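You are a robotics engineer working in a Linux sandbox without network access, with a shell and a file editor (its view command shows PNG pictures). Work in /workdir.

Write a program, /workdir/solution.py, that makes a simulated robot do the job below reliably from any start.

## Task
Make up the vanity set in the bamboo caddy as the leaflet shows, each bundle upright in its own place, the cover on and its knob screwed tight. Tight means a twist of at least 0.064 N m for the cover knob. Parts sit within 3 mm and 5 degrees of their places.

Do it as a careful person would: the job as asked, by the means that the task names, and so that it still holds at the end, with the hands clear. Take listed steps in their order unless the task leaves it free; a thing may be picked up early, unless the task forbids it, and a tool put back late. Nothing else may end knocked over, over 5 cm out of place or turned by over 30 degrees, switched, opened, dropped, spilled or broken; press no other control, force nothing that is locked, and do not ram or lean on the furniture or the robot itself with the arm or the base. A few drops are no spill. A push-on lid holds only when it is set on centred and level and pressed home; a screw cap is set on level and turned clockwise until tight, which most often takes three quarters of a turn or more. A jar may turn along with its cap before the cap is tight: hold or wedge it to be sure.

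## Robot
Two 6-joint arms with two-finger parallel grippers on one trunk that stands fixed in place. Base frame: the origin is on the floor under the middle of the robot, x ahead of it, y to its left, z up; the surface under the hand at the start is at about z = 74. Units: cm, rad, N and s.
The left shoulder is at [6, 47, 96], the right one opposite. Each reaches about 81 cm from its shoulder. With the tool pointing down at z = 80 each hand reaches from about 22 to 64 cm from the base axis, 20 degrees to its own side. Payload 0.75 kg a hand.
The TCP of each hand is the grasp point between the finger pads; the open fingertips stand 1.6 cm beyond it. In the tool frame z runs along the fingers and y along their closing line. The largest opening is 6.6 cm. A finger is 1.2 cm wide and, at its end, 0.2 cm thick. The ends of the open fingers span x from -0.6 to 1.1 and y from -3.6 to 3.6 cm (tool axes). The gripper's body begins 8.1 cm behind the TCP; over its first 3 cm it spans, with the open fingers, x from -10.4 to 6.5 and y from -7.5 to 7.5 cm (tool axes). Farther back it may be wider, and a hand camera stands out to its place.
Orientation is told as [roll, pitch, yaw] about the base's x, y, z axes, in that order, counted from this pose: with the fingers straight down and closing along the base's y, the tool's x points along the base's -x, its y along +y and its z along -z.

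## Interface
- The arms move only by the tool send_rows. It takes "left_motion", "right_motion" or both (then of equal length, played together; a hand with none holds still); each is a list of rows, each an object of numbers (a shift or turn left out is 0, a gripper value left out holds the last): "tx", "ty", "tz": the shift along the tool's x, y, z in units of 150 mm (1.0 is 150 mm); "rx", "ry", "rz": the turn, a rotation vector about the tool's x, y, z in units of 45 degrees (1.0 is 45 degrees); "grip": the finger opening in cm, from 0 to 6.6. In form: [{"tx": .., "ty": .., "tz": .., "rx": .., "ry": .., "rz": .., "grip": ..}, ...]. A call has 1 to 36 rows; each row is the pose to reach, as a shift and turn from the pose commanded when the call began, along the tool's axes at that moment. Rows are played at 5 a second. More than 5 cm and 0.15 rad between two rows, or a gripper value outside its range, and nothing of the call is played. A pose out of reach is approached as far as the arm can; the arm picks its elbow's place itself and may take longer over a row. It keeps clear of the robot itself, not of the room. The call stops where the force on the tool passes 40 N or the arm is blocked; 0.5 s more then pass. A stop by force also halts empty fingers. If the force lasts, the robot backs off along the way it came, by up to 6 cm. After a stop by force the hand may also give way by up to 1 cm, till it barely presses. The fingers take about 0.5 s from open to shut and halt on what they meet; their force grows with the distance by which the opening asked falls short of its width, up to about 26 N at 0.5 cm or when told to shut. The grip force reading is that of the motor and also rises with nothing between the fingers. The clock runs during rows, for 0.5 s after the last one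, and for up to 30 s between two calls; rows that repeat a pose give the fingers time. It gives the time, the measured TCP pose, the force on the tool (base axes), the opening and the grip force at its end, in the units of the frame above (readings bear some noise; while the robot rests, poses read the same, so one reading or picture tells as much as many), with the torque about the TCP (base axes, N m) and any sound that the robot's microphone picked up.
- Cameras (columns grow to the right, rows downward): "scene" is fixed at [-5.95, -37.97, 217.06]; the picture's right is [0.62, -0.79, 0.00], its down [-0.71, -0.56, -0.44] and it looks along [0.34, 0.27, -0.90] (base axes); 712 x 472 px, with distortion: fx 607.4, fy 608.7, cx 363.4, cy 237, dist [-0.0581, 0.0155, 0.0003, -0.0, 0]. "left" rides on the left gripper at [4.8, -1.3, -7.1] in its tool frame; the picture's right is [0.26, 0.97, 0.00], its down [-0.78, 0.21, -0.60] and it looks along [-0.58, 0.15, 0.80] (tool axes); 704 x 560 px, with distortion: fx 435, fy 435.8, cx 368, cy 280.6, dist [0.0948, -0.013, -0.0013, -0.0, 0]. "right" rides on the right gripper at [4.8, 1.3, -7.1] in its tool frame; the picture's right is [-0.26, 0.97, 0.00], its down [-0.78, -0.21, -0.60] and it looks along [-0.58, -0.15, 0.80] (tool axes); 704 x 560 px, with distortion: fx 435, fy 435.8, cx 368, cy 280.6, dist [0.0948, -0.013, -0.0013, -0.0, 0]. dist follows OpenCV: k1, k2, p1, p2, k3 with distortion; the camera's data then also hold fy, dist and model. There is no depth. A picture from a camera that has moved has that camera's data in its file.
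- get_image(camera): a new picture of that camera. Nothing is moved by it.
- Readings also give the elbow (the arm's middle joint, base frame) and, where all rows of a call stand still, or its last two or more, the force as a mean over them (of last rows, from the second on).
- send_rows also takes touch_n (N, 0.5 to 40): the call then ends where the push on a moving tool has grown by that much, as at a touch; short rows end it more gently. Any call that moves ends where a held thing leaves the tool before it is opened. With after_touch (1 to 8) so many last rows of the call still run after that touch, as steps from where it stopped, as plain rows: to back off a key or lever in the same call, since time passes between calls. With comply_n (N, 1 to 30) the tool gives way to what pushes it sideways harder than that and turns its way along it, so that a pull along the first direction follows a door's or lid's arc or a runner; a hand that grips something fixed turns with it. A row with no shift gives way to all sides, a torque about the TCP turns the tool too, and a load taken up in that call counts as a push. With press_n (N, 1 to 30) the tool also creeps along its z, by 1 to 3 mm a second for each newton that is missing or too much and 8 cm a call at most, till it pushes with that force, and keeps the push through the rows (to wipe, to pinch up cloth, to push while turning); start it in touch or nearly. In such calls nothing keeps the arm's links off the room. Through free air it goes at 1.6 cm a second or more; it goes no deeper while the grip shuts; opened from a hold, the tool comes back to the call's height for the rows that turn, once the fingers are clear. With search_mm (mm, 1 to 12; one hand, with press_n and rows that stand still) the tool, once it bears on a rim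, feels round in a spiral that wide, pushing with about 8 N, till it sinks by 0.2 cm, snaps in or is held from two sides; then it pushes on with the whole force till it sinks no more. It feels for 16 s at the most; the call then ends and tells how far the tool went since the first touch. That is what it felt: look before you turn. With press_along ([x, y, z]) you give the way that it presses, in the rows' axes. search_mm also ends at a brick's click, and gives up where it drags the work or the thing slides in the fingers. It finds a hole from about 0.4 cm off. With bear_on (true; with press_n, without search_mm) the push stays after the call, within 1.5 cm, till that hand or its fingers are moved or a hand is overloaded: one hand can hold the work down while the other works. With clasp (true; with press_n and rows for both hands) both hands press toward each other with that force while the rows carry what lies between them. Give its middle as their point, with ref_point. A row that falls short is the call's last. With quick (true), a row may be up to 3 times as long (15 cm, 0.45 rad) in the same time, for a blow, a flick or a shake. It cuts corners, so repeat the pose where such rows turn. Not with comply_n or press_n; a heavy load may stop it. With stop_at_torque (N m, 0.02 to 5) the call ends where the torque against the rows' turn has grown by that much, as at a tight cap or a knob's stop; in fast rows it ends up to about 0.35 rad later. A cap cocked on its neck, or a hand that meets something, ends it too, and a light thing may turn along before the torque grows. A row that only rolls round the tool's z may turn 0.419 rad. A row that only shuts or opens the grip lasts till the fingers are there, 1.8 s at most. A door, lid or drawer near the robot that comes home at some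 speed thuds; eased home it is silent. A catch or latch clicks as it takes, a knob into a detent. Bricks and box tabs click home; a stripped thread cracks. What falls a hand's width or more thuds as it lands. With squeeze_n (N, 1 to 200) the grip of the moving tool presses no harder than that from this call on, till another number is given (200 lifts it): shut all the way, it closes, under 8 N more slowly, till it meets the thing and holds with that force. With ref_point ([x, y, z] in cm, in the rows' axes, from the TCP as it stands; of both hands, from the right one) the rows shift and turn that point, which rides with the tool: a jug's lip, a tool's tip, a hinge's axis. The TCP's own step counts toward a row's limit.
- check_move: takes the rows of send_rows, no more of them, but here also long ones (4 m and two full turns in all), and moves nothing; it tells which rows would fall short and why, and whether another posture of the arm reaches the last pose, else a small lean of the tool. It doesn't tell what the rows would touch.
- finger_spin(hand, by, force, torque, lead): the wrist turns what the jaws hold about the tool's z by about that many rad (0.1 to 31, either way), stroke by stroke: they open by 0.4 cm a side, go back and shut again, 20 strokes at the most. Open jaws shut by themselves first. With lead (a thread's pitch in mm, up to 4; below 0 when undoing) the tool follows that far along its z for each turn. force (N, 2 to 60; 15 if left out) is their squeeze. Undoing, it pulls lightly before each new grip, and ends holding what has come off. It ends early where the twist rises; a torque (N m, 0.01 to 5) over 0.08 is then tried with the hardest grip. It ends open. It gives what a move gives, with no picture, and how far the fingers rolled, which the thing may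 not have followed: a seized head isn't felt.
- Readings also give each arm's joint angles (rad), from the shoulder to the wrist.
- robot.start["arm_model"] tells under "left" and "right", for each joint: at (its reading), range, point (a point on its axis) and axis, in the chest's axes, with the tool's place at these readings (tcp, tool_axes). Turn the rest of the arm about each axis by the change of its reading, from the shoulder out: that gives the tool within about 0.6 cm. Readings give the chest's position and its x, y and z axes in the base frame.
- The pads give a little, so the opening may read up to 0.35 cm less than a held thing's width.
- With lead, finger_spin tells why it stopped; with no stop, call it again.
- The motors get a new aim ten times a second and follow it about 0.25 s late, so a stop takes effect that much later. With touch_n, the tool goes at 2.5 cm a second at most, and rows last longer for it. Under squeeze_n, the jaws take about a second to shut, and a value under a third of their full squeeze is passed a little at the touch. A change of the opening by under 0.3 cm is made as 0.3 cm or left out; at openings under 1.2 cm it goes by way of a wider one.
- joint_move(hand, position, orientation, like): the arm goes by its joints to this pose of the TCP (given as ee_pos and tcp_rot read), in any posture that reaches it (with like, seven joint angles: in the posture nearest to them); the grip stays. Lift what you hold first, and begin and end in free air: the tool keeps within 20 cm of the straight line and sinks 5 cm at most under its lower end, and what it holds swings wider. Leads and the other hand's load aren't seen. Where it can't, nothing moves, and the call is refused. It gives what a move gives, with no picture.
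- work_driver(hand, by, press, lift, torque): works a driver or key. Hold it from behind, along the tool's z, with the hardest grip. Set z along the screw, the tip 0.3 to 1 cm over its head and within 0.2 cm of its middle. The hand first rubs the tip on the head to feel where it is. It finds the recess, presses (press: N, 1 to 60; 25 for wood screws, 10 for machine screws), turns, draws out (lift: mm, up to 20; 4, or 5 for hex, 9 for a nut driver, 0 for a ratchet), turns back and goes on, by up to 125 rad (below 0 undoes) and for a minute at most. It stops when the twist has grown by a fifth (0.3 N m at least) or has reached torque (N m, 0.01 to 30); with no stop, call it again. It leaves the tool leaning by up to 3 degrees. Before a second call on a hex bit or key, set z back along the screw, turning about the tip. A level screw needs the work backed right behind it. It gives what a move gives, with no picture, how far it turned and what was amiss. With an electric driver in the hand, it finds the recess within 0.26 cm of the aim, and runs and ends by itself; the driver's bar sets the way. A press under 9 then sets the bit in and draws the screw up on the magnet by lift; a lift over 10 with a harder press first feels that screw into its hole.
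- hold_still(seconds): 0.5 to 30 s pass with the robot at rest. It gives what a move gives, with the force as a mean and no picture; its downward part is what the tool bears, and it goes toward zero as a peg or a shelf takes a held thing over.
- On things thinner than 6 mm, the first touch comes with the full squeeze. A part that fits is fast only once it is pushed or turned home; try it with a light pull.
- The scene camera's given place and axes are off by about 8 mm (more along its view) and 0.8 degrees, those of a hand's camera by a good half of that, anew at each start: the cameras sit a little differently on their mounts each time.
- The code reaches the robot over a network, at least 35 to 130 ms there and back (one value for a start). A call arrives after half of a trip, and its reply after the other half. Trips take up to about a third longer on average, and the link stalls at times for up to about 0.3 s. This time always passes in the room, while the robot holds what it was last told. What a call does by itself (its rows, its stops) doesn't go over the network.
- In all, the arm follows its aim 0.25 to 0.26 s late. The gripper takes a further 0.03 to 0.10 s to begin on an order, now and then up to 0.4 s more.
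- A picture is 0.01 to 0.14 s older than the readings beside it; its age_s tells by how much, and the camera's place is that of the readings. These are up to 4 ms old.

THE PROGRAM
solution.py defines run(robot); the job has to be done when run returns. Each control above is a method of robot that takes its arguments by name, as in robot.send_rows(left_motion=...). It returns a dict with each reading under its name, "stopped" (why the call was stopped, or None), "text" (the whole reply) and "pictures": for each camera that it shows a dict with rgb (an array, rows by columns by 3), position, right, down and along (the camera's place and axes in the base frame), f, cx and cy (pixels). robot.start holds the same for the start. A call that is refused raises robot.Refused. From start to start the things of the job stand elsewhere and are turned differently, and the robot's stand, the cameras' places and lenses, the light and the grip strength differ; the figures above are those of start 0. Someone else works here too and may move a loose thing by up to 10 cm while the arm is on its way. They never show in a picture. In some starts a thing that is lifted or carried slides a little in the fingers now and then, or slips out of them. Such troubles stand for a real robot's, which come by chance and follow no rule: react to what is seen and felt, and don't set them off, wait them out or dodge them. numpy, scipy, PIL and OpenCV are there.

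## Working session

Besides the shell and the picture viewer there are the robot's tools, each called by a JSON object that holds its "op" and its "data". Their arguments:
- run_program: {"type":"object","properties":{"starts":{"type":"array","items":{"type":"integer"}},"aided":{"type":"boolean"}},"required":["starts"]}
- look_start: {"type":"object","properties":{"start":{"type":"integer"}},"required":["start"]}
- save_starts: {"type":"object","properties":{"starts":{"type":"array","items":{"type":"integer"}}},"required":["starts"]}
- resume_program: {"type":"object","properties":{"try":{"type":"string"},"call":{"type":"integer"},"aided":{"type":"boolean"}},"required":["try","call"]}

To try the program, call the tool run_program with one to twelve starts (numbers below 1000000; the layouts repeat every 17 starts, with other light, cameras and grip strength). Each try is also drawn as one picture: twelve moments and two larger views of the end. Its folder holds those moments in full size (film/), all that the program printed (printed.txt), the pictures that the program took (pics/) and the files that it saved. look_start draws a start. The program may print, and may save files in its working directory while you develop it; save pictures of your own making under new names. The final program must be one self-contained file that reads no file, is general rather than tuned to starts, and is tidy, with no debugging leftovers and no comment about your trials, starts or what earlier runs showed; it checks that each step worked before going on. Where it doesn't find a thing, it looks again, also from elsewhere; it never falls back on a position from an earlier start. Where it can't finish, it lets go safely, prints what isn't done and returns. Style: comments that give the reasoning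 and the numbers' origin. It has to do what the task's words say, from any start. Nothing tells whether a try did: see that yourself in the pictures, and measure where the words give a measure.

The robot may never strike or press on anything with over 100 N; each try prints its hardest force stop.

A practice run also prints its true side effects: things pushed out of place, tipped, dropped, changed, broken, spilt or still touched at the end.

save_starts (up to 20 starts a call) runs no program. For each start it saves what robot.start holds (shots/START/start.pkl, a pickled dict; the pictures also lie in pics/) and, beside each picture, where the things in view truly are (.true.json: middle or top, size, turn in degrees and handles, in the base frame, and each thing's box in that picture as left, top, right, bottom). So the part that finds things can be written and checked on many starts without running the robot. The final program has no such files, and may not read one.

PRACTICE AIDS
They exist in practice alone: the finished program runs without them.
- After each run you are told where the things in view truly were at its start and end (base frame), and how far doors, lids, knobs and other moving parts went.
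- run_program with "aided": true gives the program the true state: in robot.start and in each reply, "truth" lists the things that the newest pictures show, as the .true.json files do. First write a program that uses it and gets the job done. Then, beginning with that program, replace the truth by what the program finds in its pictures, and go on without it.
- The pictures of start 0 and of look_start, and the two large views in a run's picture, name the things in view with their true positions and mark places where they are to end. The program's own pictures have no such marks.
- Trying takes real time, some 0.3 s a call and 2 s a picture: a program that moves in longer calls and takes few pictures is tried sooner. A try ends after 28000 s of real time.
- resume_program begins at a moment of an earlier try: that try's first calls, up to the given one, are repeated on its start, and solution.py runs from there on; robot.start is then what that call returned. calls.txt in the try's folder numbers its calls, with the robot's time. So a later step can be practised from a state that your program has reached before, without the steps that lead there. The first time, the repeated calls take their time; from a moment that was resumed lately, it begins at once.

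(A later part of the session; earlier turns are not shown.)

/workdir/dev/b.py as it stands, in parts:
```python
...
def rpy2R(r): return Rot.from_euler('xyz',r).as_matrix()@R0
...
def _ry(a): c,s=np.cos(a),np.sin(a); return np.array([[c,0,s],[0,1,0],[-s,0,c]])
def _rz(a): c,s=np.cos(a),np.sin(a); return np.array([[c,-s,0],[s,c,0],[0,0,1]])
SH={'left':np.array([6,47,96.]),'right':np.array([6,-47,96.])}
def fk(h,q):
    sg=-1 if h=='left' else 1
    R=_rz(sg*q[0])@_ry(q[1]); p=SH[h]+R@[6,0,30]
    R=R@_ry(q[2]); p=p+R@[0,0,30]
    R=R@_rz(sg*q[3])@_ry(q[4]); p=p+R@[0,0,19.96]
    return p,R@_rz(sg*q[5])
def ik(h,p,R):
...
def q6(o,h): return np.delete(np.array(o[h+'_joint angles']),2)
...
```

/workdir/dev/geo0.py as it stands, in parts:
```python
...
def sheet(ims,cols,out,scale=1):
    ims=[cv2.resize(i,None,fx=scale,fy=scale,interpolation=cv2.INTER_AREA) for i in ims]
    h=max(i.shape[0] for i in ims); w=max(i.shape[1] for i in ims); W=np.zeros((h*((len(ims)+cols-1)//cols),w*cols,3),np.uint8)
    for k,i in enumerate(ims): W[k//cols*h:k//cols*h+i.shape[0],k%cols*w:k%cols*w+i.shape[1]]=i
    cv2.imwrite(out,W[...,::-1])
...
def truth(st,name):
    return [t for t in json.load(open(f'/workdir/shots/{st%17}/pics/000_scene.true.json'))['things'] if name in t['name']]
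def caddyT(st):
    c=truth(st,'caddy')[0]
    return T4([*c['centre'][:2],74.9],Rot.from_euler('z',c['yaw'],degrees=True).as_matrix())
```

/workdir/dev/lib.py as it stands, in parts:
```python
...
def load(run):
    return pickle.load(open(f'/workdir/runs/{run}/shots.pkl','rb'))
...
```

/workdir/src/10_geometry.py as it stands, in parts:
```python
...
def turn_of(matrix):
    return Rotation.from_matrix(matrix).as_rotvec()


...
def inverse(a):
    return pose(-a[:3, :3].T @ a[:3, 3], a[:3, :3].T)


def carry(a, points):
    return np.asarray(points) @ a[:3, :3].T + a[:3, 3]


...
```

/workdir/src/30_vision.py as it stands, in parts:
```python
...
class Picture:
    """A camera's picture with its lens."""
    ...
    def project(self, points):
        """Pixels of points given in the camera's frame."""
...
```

View /workdir/start0/pics/000_scene.png

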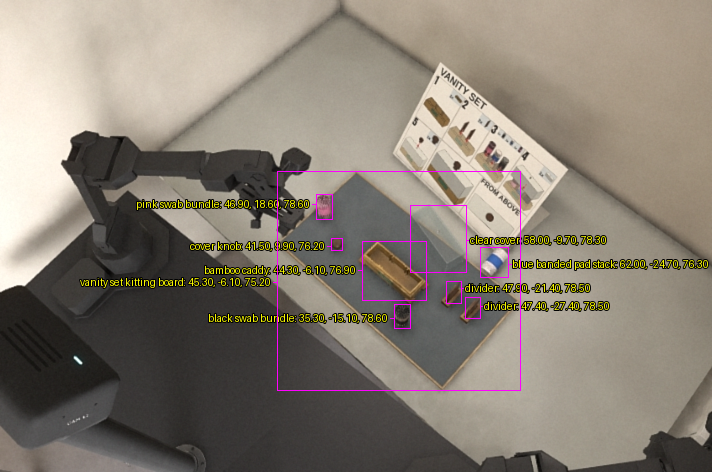

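```bash
cd /workdir; export OMP_NUM_THREADS=1; cat > /tmp/l.py <<'E'
import sys; sys.path.insert(0,'/workdir/dev')
from lib import *
for st in range(17):
    c=truth(st,'caddy')[0]; s=f"{st:2d} cad({c['centre'][0]:.0f},{c['centre'][1]:.0f},{c['yaw']:.0f})"
    for n in ('pink','blue','black','clear','knob'):
        t=truth(st,n)
        if not t: s+=f' {n}:--'; continue
        t=t[0]; s+=f" {n[:3]}({t['centre'][0]:.0f},{t['centre'][1]:.0f},{t['centre'][2]-74.9:.1f}"+(f",y{t['yaw']:.0f}" if n=='clear' or t['tilt'] else '')+(f",t{t['tilt']}" if t['tilt'] else '')+')'
    print(s)
S=load('004_start3')
sheet([S[i]['reply']['pictures'][S[i]['cam']]['rgb'] for i in (3,8,33,38)],2,'/tmp/b1.png',0.9)
E
python3 /tmp/l.py
```

```text
 0 cad(44,-6,-95) pin(47,19,3.7) blu(62,-25,1.4,y83,t80) bla(35,-15,3.7) cle(58,-10,3.4,y70) kno(42,10,1.3)
 1 cad(51,2,-96) pin(44,18,3.7) blu(74,19,0.9,y85,t90) bla(38,10,3.7) cle(65,-7,3.4,y89) kno(40,-16,1.3)
 2 cad(52,-5,-84) pin(39,1,3.7) blu(58,13,3.4) bla(41,13,3.7) cle(62,-0,3.4,y76) kno(41,-13,1.3)
 3 cad(43,1,-87) pin(31,12,3.7) blu(57,18,3.4) bla(46,18,3.7) cle(54,2,3.4,y-87) kno(32,-15,1.3)
 4 cad(46,-7,-94) pin(44,16,3.7) blu(57,8,3.4) bla(32,-13,3.7) cle(61,-7,3.4,y-75) kno(34,-2,1.3)
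 5 cad(46,5,-91) pin(36,0,3.7) blu(60,25,3.4) bla(36,30,3.7) cle(61,8,3.4,y123) kno(31,23,0.4)
 6 cad(44,2,-88) pin(38,36,0.9,y-174,t90) blu(65,-2,2.5) bla(33,20,3.7) cle(59,12,3.4,y-115) kno(42,-22,1.3)
 7 cad(44,-6,-86) pin(34,-1,3.7) blu(60,-19,3.4) bla(38,-22,3.7) cle(55,-2,3.4,y-94) kno(49,-31,1.3)
 8 cad(46,11,-84) pin(24,20,0.9,y-86,t90) blu(53,46,1.0,y-172,t90) bla(37,7,3.7) cle(60,-15,3.2,y180,t8) kno(47,-6,1.3)
 9 cad(51,-6,-91) pin(42,1,3.7) blu(63,12,3.4) bla(54,20,3.7) cle(61,-10,3.4,y99) kno(46,-17,1.3)
10 cad(49,-8,-95) pin(48,26,0.9,y179,t90) blu(60,13,3.4) bla(43,10,3.7) cle(63,-17,3.4,y-117) kno(36,-19,1.3)
11 cad(43,3,-87) pin(42,25,3.7) blu(60,-13,3.4) bla(31,-0,3.7) cle(55,17,3.4,y-68) kno(46,-27,0.4)
12 cad(54,-6,-87) pin(32,4,0.9,y90,t90) blu(72,14,2.5) bla(46,-8,3.7) cle(66,-6,3.4,y-114) kno(41,11,1.3)
13 cad(42,7,-93) pin(44,26,3.7) blu(54,20,3.4) bla(30,22,3.7) cle(57,-10,3.4,y62) kno(34,11,1.3)
14 cad(39,8,-87) pin(40,29,3.7) blu(61,9,0.9,y-83,t90) bla(30,24,3.7) cle(49,9,3.4,y-87) kno(38,-8,1.3)
15 cad(41,5,-95) pin(39,28,3.7) blu(58,18,3.4) bla(28,-2,3.7) cle(52,4,3.4,y-95) kno(39,-11,1.3)
16 cad(42,-1,-88) pin(45,13,3.7) blu(55,13,3.4) bla(32,15,3.7) cle(58,-6,3.4,y-82) kno(24,-17,0.4,y61,t180)
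```

View /tmp/b1.png

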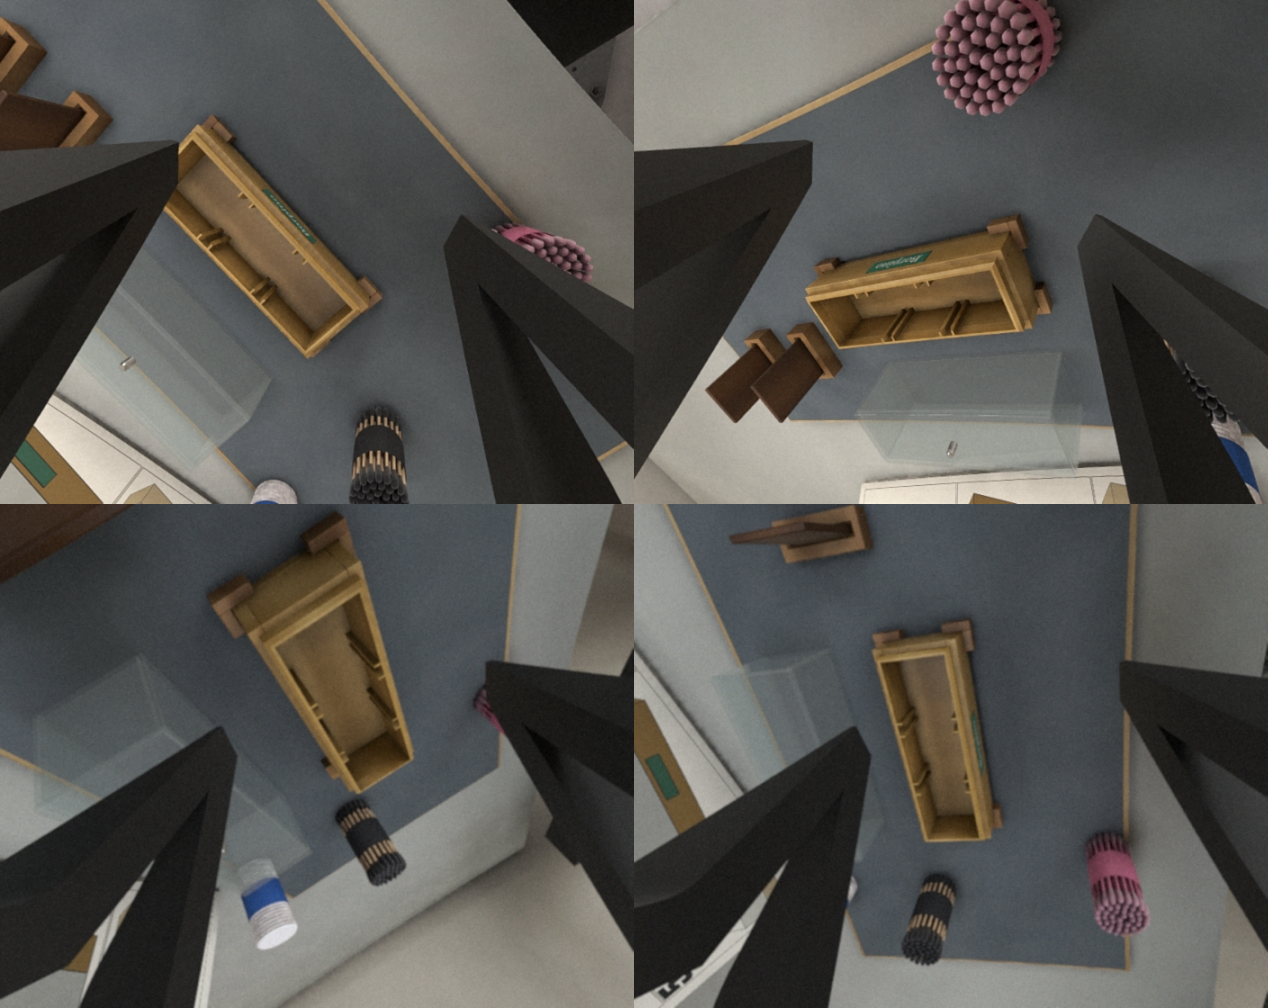

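```bash
cd /workdir; export OMP_NUM_THREADS=1; cat > /tmp/l.py <<'E'
import sys; sys.path.insert(0,'/workdir/dev')
from lib import *
def jac(h,q):
    p,R=fk(h,q); J=np.zeros((6,6))
    for i in range(6):
        p2,R2=fk(h,q+1e-5*np.eye(6)[i]); J[:3,i]=(p2-p)/1e-5/100; J[3:,i]=turn_of(R2@R.T)/1e-5
    return J
for st in (3,4,7):
    L=pickle.load(open(f'/workdir/runs/004_start{st}/log.pkl','rb'))
    for h in SH:
        X=[];Y=[];D=[];Q=[];prev=None
        for hh,qc,o in L:
            if hh!=h: continue
            q=q6(o,h); F=np.r_[o.get(h+'_mean force',o[h+'_force']),o[h+'_wrist_torque']]
            if prev is not None and np.abs(qc-prev).max()>1e-3: X.append(q-qc); Y.append(jac(h,q).T@F); D.append(np.sign(qc-prev)*(abs(qc-prev)>.03)); Q.append(q)
            prev=qc
        X,Y,D,Q=map(np.array,(X,Y,D,Q))
        K=[np.polyfit(X[:,j],Y[:,j],1) for j in range(6)]
        print(st,h,'Kp',np.array([k[0] for k in K]).round(1),'zero at',np.array([-k[1]/k[0]*1000 for k in K]).round(1),'res',np.array([np.std(Y[:,j]-np.polyval(K[j],X[:,j])) for j in range(6)]).round(2))
        print('    up',np.array([X[D[:,j]>0,j].mean() for j in range(6)])*1000,'sd',np.array([X[D[:,j]>0,j].std() for j in range(6)]).round(4)*1000,'down',np.array([X[D[:,j]<0,j].mean() for j in range(6)]).round(4)*1000,'sd',np.array([X[D[:,j]<0,j].std() for j in range(6)]).round(4)*1000)
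import glob
for st in range(17):
    for cam in ('scene','left','right'):
        t=[t for t in json.load(open(f'/workdir/shots/{st}/pics/000_{cam}.true.json'))['things'] if 'leaf' in t['name'] or 'card' in t['name'] or 'sheet' in t['name']]
        if t: t=t[0]; print(st,t['name'],t['centre'],t['size'],t['yaw'],carry(inverse(caddyT(st)),t['centre']).round(1),truth(st,'caddy')[0]['yaw']); break
print({t['name'] for f in glob.glob('/workdir/shots/*/pics/*.true.json') for t in json.load(open(f))['things']})
E
python3 /tmp/l.py
```

```text
3 left Kp [ 32.6 -13.   55.    5.8  -5.6   5.7] zero at [ -3.2  33.  -11.1   0.1  38.1   0. ] res [0.29 0.28 1.18 0.09 1.01 0.04]
    up [ -4.776  -0.831 -11.623  -0.542   2.414  -5.204] sd [2.3 3.4 8.6 5.3 6.3 2.6] down [ 2.6 19.5 -1.4 -2.5  5.9  3.8] sd [4.  8.5 6.8 3.1 6.  5.7]
3 right Kp [15.   8.7 60.4  8.8 27.8  5.1] zero at [  1.4 -11.   -8.8  -1.2   4.   -1.1] res [0.38 0.3  0.93 0.11 0.8  0.04]
    up [ -4.04   -0.964 -11.727  -4.173   3.58   -6.229] sd [2.5 4.7 5.2 3.2 7.7 3.3] down [ 3.  18.8 -4.4  2.5  5.4  4.9] sd [4.3 6.3 8.6 5.8 4.1 6.3]
4 left Kp [ 11.  -11.8  84.    5.5  33.7   2.1] zero at [10.2 27.6 -6.7 -6.8  3.1 -5.3] res [0.33 0.39 1.17 0.1  1.09 0.03]
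    up [ -3.315  -1.456 -11.013  -2.865   4.718  -8.503] sd [1.6 5.5 4.3 3.3 7.2 7. ] down [ 1.7 21.7 -1.4  3.2  5.6  1.9] sd [ 5.5  5.8 10.4  6.6  4.2  3.1]
4 right Kp [-7.9  2.  85.  12.3 12.   5.8] zero at [ 12.3 -72.4  -7.9   3.6   8.7  -1.8] res [0.29 0.37 0.98 0.12 0.9  0.04]
    up [ -5.166  -0.711 -12.91    0.044   4.432  -5.259] sd [1.  4.1 6.4 3.2 4.5 4.1] down [ 2.8 21.9 -3.4  3.8  7.6  1.1] sd [2.8 6.5 6.9 5.4 4.6 4.4]
7 left Kp [ 10.6 -12.2 117.5  -2.1  28.    3. ] zero at [-1.7 25.9 -1.8 11.7  0.1 -1.8] res [0.39 0.34 0.98 0.11 1.12 0.03]
    up [-5.268 -5.719 -7.661  3.054  3.344 -9.85 ] sd [1.5 4.8 3.  4.1 5.2 6. ] down [ 3.  17.5  6.2  5.8  4.5  1. ] sd [4.  3.8 8.2 4.3 4.6 3.1]
7 right Kp [-26.   -8.5 111.3   3.   40.6   5. ] zero at [ 2.  42.2 -7.6  5.3  5.5  1.1] res [0.36 0.37 1.03 0.13 0.99 0.04]
    up [ -5.874   4.128 -12.434  -5.948   6.128  -3.674] sd [1.4 4.6 2.9 2.1 4.8 2.8] down [ 3.3 22.  -1.9 -0.3  7.   2.9] sd [3.  5.  7.6 5.1 3.1 4. ]
15 vanity set leaflet [76.3, -6.2, 87.3] [42.0, 19.3, 26.5] -112.0 [ 8.3 35.8 12.4] -95.0
{'pink swab bundle', 'vanity set leaflet', 'cover knob', 'clear cover', 'black swab bundle', 'blue banded pad stack', 'bamboo caddy', 'divider', 'vanity set kitting board'}
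```

```bash
cd /workdir; export OMP_NUM_THREADS=1; cat > /tmp/l.py <<'E'
import sys; sys.path.insert(0,'/workdir/dev')
from lib import *
def jac(h,q):
    p,R=fk(h,q); J=np.zeros((6,6))
    for i in range(6):
        p2,R2=fk(h,q+1e-5*np.eye(6)[i]); J[:3,i]=(p2-p)/1e-5/100; J[3:,i]=turn_of(R2@R.T)/1e-5
    return J
L=pickle.load(open(f'/workdir/runs/004_start4/log.pkl','rb')); prev=None
for hh,qc,o in L:
    h='right'
    if hh!=h: continue
    q=q6(o,h); F=np.r_[o.get(h+'_mean force',o[h+'_force']),o[h+'_wrist_torque']]
    qe=ik(h,np.array(o[h+'_ee_pos']),rpy2R(o[h+'_tcp_rot']))
    if prev is not None: print(q.round(2),''.join('+' if x>.02 else '-' if x<-.02 else '0' for x in qc-prev),((q-qc)*1000).round().astype(int),((qe-q)*1000).round().astype(int),F.round(2),(jac(h,q).T@F).round(2))
    prev=qc
print(L[5][2]['text'])
E
python3 /tmp/l.py; ls runs/003_start2
```

```text
[ 1.19  0.27  1.8  -0.39  1.03  0.5 ] ++---+ [-5 -5  4 -3  5 -5] [ 0 -3  4 -1 -3  0] [-1.22 -3.28  0.49 -0.05  0.03  0.02] [-0.25  0.07  1.09  0.07  0.73 -0.04]
[0.83 0.49 1.4  0.29 1.07 1.14] -+-+++ [ 4 -6  7 -5  3 -2] [-1 -1  3  0  0  1] [-2.58 -2.52  0.18 -0.08  0.01  0.04] [ 0.33  0.14  1.03 -0.07  0.77 -0.03]
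[ 0.98  0.45  1.48 -0.63  1.14 -1.08] +-+-+- [-5 21 -7  4  1  4] [ 0 -1  1  0  1  1] [ 2.78  3.99 -0.61  0.01  0.02 -0.07] [ 0.41  0.17 -1.13 -0.09 -0.9   0.06]
[0.58 0.71 1.23 0.7  1.09 1.04] -+-+-+ [ 5  1 -7 -3  8 -3] [-1 -2  2 -1 -1  0] [-2.84 -1.83  0.58 -0.04  0.    0.08] [ 0.49 -0.03  0.74 -0.13  0.7  -0.06]
[ 0.65  0.69  1.11  0.07  1.58 -0.37] +---+- [ -4  33 -18   3  15   4] [-1 -3  3  0 -2  1] [ 0.02 -0.3  -1.99  0.02 -0.09 -0.07] [-0.19  0.89  0.45 -0.1  -0.15  0.07]
[ 0.53  0.64  1.23  0.32  1.56 -0.47] --++-- [  3  31 -27  -2  15   4] [ 1 -3  5  0 -4  0] [ 5.15  3.06 -0.77 -0.07  0.04  0.  ] [-0.35  0.03 -1.37  0.04 -1.13  0.03]
[ 0.9   0.56  1.3  -0.45  1.25 -1.19] +-+--- [ -3  25 -14   4   8   1] [-1 -3  4  0 -3  1] [ 3.61  4.61 -0.39 -0.02  0.04 -0.03] [ 0.47 -0.02 -1.4  -0.08 -1.11  0.01]
[0.92 0.59 1.34 0.09 0.98 1.3 ] ++++-+ [ -7  -3 -12   3   9 -10] [ 0  0 -1 -1  0  2] [ 0.59  0.33  1.27 -0.07 -0.01  0.05] [-0.11 -0.69 -0.55 -0.09 -0.13 -0.06]
[ 0.89  0.44  1.44 -0.43  1.06 -1.29] --+-+- [ 6 20 -9  4  3  1] [-1 -2  3  1 -2 -1] [ 2.98  3.8  -0.73  0.04  0.01 -0.02] [ 0.38  0.23 -1.09 -0.   -0.93  0.03]
[ 1.12  0.25  1.95 -0.49  0.55  1.92] +-+--+ [ -6  18 -10  -6   6   3] [ 1 -1  1 -1  1  3] [ 2.    3.06 -1.09 -0.04  0.04 -0.03] [-0.07  0.29 -0.85 -0.07 -0.47  0.02]
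[ 1.12  0.25  1.95 -0.49  0.55  1.92] 000000 [ -6  18 -10  -6   6   3] [ 1 -1  1 -1  1  3] [ 2.07  2.98 -1.08 -0.02  0.03  0.01] [-0.08  0.27 -0.86 -0.1  -0.49 -0.01]
[ 0.89  0.64  1.26 -0.39  1.26 -0.89] -+-++- [ 5  3 -7  3 10  4] [-2 -3  3  0 -3 -1] [-3.4  -3.7  -0.2   0.04 -0.01 -0.02] [-0.23  0.47  1.45  0.21  0.95  0.03]
[ 0.89  0.64  1.26 -0.39  1.26 -0.9 ] 000000 [ 5  3 -9  3 10  1] [-1 -1  1  0  1  0] [-3.63 -3.81  0.26  0.06 -0.04 -0.02] [-0.2   0.22  1.35  0.19  0.97  0.04]
[ 0.81  0.61  1.36 -0.1   1.16 -0.73] --++-+ [  2  23 -10   2   0 -12] [ 1 -1  2  0 -1  2] [ 3.87  4.35 -1.04 -0.04 -0.02  0.05] [ 0.26 -0.07 -1.53 -0.04 -1.15 -0.05]
[ 0.23  0.46  1.62  0.64  1.37 -0.75] --+++- [ 2 19 -8  3 -2  0] [ 1 -2  3  2  0  0] [ 4.42  1.23 -1.17 -0.05 -0.05  0.  ] [-0.46  0.15 -1.17  0.12 -0.98 -0.01]
[0.64 0.82 0.89 0.51 1.49 0.94] ++--++ [-6  2 -9  6  8 -2] [ 1 -1  3  0 -1  3] [-5.49 -4.2  -0.32  0.07 -0.05 -0.02] [ 0.58  0.48  1.51 -0.12  1.29 -0.02]
[ 1.01  0.41  1.53 -0.2   1.22  0.55] +-+--- [ -5  23 -11   1   5   4] [ 0 -1  2  0  0  0] [ 2.76  3.91 -0.65 -0.02  0.08 -0.09] [-0.02  0.1  -1.21 -0.   -0.88  0.08]
[0.92 0.93 0.64 0.02 1.67 1.4 ] -+-+++ [ 5  4 -7 -2  7 -5] [ 1 -2  0  0  0  2] [-4.94 -6.39 -0.47  0.   -0.04  0.  ] [ 0.06  0.78  1.71 -0.02  1.57  0.  ]
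[ 0.58  0.51  1.45  0.3   1.17 -0.81] --++-- [  0  26 -14   3   7   1] [ 0 -3  3  0 -2 -1] [ 3.79  3.25 -0.94  0.    0.06  0.  ] [ 0.04  0.14 -1.2   0.2  -0.92  0.01]
[0.59 0.61 1.23 0.58 1.39 0.82] 0+-+++ [-6 -1  0  0  3 -6] [ 1 -2  2 -1  0  1] [-4.35 -3.14 -0.49 -0.01 -0.07  0.03] [ 0.5   0.39  1.41 -0.29  1.01 -0.05]
[ 0.45  0.39  1.79  0.53  1.06 -0.93] --+--- [  5  21 -14   7  12   1] [-1 -1  2  2 -2  0] [ 3.35  2.21 -1.06  0.    0.06 -0.01] [-0.14  0.1  -1.09  0.23 -0.72  0.03]
[ 0.56  0.41  1.7   0.77  1.   -0.22] ++-+-+ [-6 -7  0 -6 13 -2] [1 0 1 0 0 2] [-3.07 -2.16  0.11 -0.01 -0.04  0.07] [ 0.42  0.15  1.11 -0.3   0.69 -0.08]
[ 0.88  0.27  1.71 -0.44  1.03 -0.89] +-+-+- [ -4  17 -10   3   2   2] [-1 -2  1  2  1  0] [ 2.94  3.08 -0.68  0.03  0.01 -0.06] [ 0.12  0.17 -1.09 -0.07 -0.79  0.07]
[ 0.65  0.56  1.39  0.23  1.29 -0.62] -+-+++ [ 3 -3  2  3  0 -8] [-1 -2  3  0  0  1] [-3.75 -2.59 -0.2   0.   -0.04  0.06] [ 0.36  0.44  1.41 -0.09  0.88 -0.06]
[0.86 0.78 0.76 0.08 1.79 0.39] ++--++ [ -7   1  -3   6   3 -10] [-1 -4  8 -1 -4  0] [-4.85 -5.85 -1.34  0.05 -0.01  0.04] [ 0.07  0.75  1.72 -0.02  1.4  -0.05]
[0.65 0.9  0.81 0.36 1.57 1.07] -+++-+ [  2   6 -27   3  17  -5] [ 1 -4  5 -1 -4  0] [ 0.51  0.19  1.46 -0.05  0.    0.08] [-0.04 -0.81 -0.48  0.03 -0.01 -0.06]
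[ 0.22 -0.43  2.1   0.02  1.48  0.21] --+--- [ -5   6  -5  17   1 -12] [ 2 -2  2  2 -2  4] [ 2.27  0.93  1.32  0.03  0.05 -0.05] [ 0.04 -0.09 -0.9   0.13 -0.44  0.05]
[ 0.22 -0.43  2.1   0.02  1.48  0.21] 000000 [ -5   6  -5  17   1 -12] [ 2 -2  2  2 -2  2] [ 2.36  1.1   1.37  0.    0.06 -0.02] [ 0.1  -0.07 -0.93  0.13 -0.45  0.02]
[ 0.22 -0.44  2.1   0.02  1.48  0.21] 000000 [ -8   4  -3  16  -2 -12] [ 0 -1  2  1 -3  0] [ 2.08  0.78  0.85  0.02 -0.02  0.02] [ 0.09 -0.06 -0.78  0.08 -0.46 -0.02]
[ 0.22 -0.44  2.1   0.01  1.48  0.21] 000000 [ -8   4  -3  14  -2 -12] [-1 -2  3  1 -4  0] [1.36 0.14 0.88 0.   0.01 0.02] [-0.02 -0.09 -0.56 -0.03 -0.26 -0.02]
[ 0.22 -0.44  2.1   0.01  1.48  0.21] 000000 [ -8   4  -3  12  -2 -12] [ 1 -1  2 -1 -3  2] [1.29 0.05 0.73 0.06 0.01 0.01] [-0.04 -0.08 -0.51  0.02 -0.26 -0.01]
[ 0.22 -0.44  2.1   0.01  1.48  0.21] 000000 [ -8   3  -3  10  -2 -10] [ 1  0  2 -1 -3  1] [ 2.18 -0.01  0.92  0.03 -0.03  0.01] [-0.1  -0.09 -0.79 -0.07 -0.46 -0.01]
[ 0.22 -0.44  2.1   0.02  1.48  0.21] 000000 [ -8   4  -1  16  -4 -14] [ 1 -3  3 -1 -1  3] [ 2.11  1.    0.96 -0.04 -0.02 -0.05] [ 0.06 -0.07 -0.82  0.07 -0.47  0.05]
[ 0.22 -0.44  2.1   0.01  1.48  0.21] 000000 [ -8   3  -1  14  -1 -14] [ 0 -2  2  0 -1  2] [ 1.17  0.5  -0.01  0.06 -0.03  0.  ] [ 0.05  0.05 -0.32  0.1  -0.29 -0.  ]
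[ 0.22 -0.44  2.1   0.01  1.48  0.21] 000000 [ -8   3  -1  14  -2 -14] [ 1 -2  3  0 -2  2] [ 1.52  0.38  0.9  -0.01  0.03 -0.02] [-0.01 -0.06 -0.59  0.01 -0.28  0.02]
time: 33.6
left_ee_pos: [38.27, -4.78, 94.82]
left_tcp_rot: [-0.26, 0.324, 0.462]
left_force: [-5.6, 7.3, -1.4]
left_mean force: [-5.24, 7.36, -1.55]
left_wrist_torque: [-0.02, -0.05, -0.01]
left_finger_gap: 6.6
left_gripper_force: 0.0
left_joint angles: [0.897, 0.883, 0.0, 0.597, 0.367, 1.468, 1.4]
left_elbow: [22.81, 25.9, 110.4]
right_ee_pos: [28.02, -41.83, 102.9]
right_tcp_rot: [0.009, 0.006, 0.005]
right_force: [1.4, 1.7, 1.8]
right_mean force: [2.55, 1.11, 1.31]
right_wrist_torque: [-0.02, 0.04, -0.03]
right_finger_gap: 6.6
right_gripper_force: 0.0
right_joint angles: [0.222, -0.433, 0.0, 2.098, 0.01, 1.48, 0.215]
right_elbow: [-1.01, -48.6, 125.69]
left joints allow a turn about the tool's z of: [4.363, -1.571]
chest position: [-0.0, 0.0, 96.0]
chest axes: [[1.0, 0.0, 0.0], [0.0, 1.0, 0.0], [0.0, 0.0, 1.0]]
calls.txt
film
film.png
log.pkl
pics
printed.txt
solution.py
```

```bash
cd /workdir; export OMP_NUM_THREADS=1; cat > /tmp/l.py <<'E'
import sys; sys.path.insert(0,'/workdir/dev')
from lib import *
from b import _rz,_ry
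from scipy.optimize import least_squares
for st in (0,5):
    s=pickle.load(open(f'/workdir/shots/{st}/start.pkl','rb')); print(s['arm_model']['right']); print(s['chest position'], s['chest axes'], s.keys())
for st in (3,4,7):
    L=pickle.load(open(f'/workdir/runs/004_start{st}/log.pkl','rb'))
    def res(x):
        r=[]
        for h,qc,o in L:
            q=q6(o,h); sg=-1 if h=='left' else 1
            R=_rz(sg*q[0])@_ry(q[1]); p=np.array([x[0],-sg*x[1],x[2]])+R@[x[3],0,x[4]]
            R=R@_ry(q[2]); p=p+R@[0,0,x[5]]
            R=R@_rz(sg*q[3])@_ry(q[4]); p=p+R@[0,0,x[6]]; R=R@_rz(sg*q[5])
            r.append(np.r_[p-o[h+'_ee_pos'],20*turn_of(R@rpy2R(o[h+'_tcp_rot']).T)])
        return np.ravel(r)
    s=least_squares(res,[6,47,96,6,30,30,19.96]); print(s.x,s.fun.reshape(-1,6).std(0))
E
python3 /tmp/l.py
```

```text
{'at': [-0.8114, 0.03281, 0.0, 1.50901, -0.00105, 1.62752, -0.81105], 'range': [[-3.05433, 3.05433], [-1.81514, 1.22173], [0.0, 0.0], [0.03491, 3.10669], [-3.05433, 3.05433], [-1.8326, 2.19911], [-3.05433, 3.05433]], 'point': [[6.0, -47.0, -4.81], [6.0, -47.0, 0.0], [6.0, -47.0, 0.0], [10.78, -52.03, 29.79], [24.54, -66.53, 30.37], [31.42, -73.78, 30.65], [31.21, -73.57, 20.18]], 'axis': [[0.0, 0.0, 1.0], [0.7252, 0.6885, 0.0], [0.0, 0.0, 0.0], [0.7252, 0.6885, 0.0], [0.6882, -0.7249, 0.0289], [0.7252, 0.6885, -0.001], [-0.0199, 0.0195, -0.9996]], 'slides': [False, False, False, False, False, False, False], 'tcp': [31.03, -73.39, 10.69], 'tool_axes': [[-0.9998, 0.0009, 0.0191], [0.0012, 0.9998, 0.0195], [-0.0191, 0.0195, -0.9996]]}
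[-0.01, 0.01, 96.01] [[1.0, -0.0004, 0.0], [0.0004, 1.0, 0.0], [0.0, 0.0, 1.0]] dict_keys(['stopped', 'text', 'time', 'left_ee_pos', 'left_tcp_rot', 'left_force', 'left_wrist_torque', 'left_finger_gap', 'left_gripper_force', 'left_joint angles', 'left_elbow', 'right_ee_pos', 'right_tcp_rot', 'right_force', 'right_wrist_torque', 'right_finger_gap', 'right_gripper_force', 'right_joint angles', 'right_elbow', 'chest position', 'chest axes', 'pictures', 'arm_model'])
{'at': [0.99082, 0.67457, 0.0, 0.87476, 0.00192, 1.61879, 0.9807], 'range': [[-3.05433, 3.05433], [-1.81514, 1.22173], [0.0, 0.0], [0.03491, 3.10669], [-3.05433, 3.05433], [-1.8326, 2.19911], [-3.05433, 3.05433]], 'point': [[6.0, -47.0, -4.81], [6.0, -47.0, 0.0], [6.0, -47.0, 0.0], [18.81, -27.44, 19.71], [29.77, -10.71, 20.14], [35.25, -2.35, 20.36], [35.08, -2.57, 9.89]], 'axis': [[0.0, 0.0, 1.0], [-0.8365, 0.5479, 0.0], [0.0, 0.0, 0.0], [-0.8365, 0.5479, 0.0], [0.5478, 0.8363, 0.0215], [-0.8365, 0.5479, 0.0019], [-0.0161, -0.0211, -0.9996]], 'slides': [False, False, False, False, False, False, False], 'tcp': [34.93, -2.77, 0.39], 'tool_axes': [[-0.9998, -0.0092, 0.0155], [-0.0096, 0.9997, -0.0209], [-0.0153, -0.0211, -0.9997]]}
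[0.0, -0.01, 96.03] [[1.0, 0.0, 0.0], [0.0, 1.0, 0.0], [0.0, 0.0, 1.0]] dict_keys(['stopped', 'text', 'time', 'left_ee_pos', 'left_tcp_rot', 'left_force', 'left_wrist_torque', 'left_finger_gap', 'left_gripper_force', 'left_joint angles', 'left_elbow', 'right_ee_pos', 'right_tcp_rot', 'right_force', 'right_wrist_torque', 'right_finger_gap', 'right_gripper_force', 'right_joint angles', 'right_elbow', 'chest position', 'chest axes', 'pictures', 'arm_model'])
[ 6.009 46.998 96.015  5.981 29.983 29.975 19.98 ] [0.026 0.026 0.025 0.023 0.023 0.029]
[ 6.02  46.985 96.006  5.947 29.993 29.992 19.979] [0.027 0.026 0.032 0.022 0.023 0.029]
[ 6.008 46.994 95.996  5.955 29.999 29.997 19.972] [0.026 0.024 0.034 0.025 0.024 0.025]
```

```bash
cd /workdir; export OMP_NUM_THREADS=1; python3 dev/fit_arm.py b bt btg btgs btk 2>&1 | tail; cat > /tmp/l.py <<'E'
import sys; sys.path.insert(0,'/workdir/dev')
from lib import *
ims=[]
for st in (1,2,6,7,8,9,10,12,14,15,16,5):
    s=pickle.load(open(f'/workdir/shots/{st}/start.pkl','rb')); p=Picture(s['pictures']['scene'])
    c=p.project(carry(inverse(p.told_pose),carry(caddyT(st),[0,14,3]))).astype(int)
    im=cv2.copyMakeBorder(s['pictures']['scene']['rgb'],300,300,300,300,0)[c[1]+300-190:c[1]+300+160,c[0]+300-175:c[0]+300+175].copy()
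    cv2.putText(im,str(st),(5,20),0,.7,(255,0,0),2); ims.append(im)
sheet(ims,4,'/tmp/b2.png',1.1)
E
python3 /tmp/l.py
```

```text
b mm/deg [0.69 0.79 0.41 0.12 0.12 0.07]
bt mm/deg [0.27 0.28 0.31 0.07 0.07 0.06]
btg mm/deg [0.27 0.27 0.3  0.06 0.07 0.06]
btgs mm/deg [0.27 0.27 0.3  0.06 0.07 0.06]
btk mm/deg [0.27 0.27 0.31 0.07 0.07 0.06]
```

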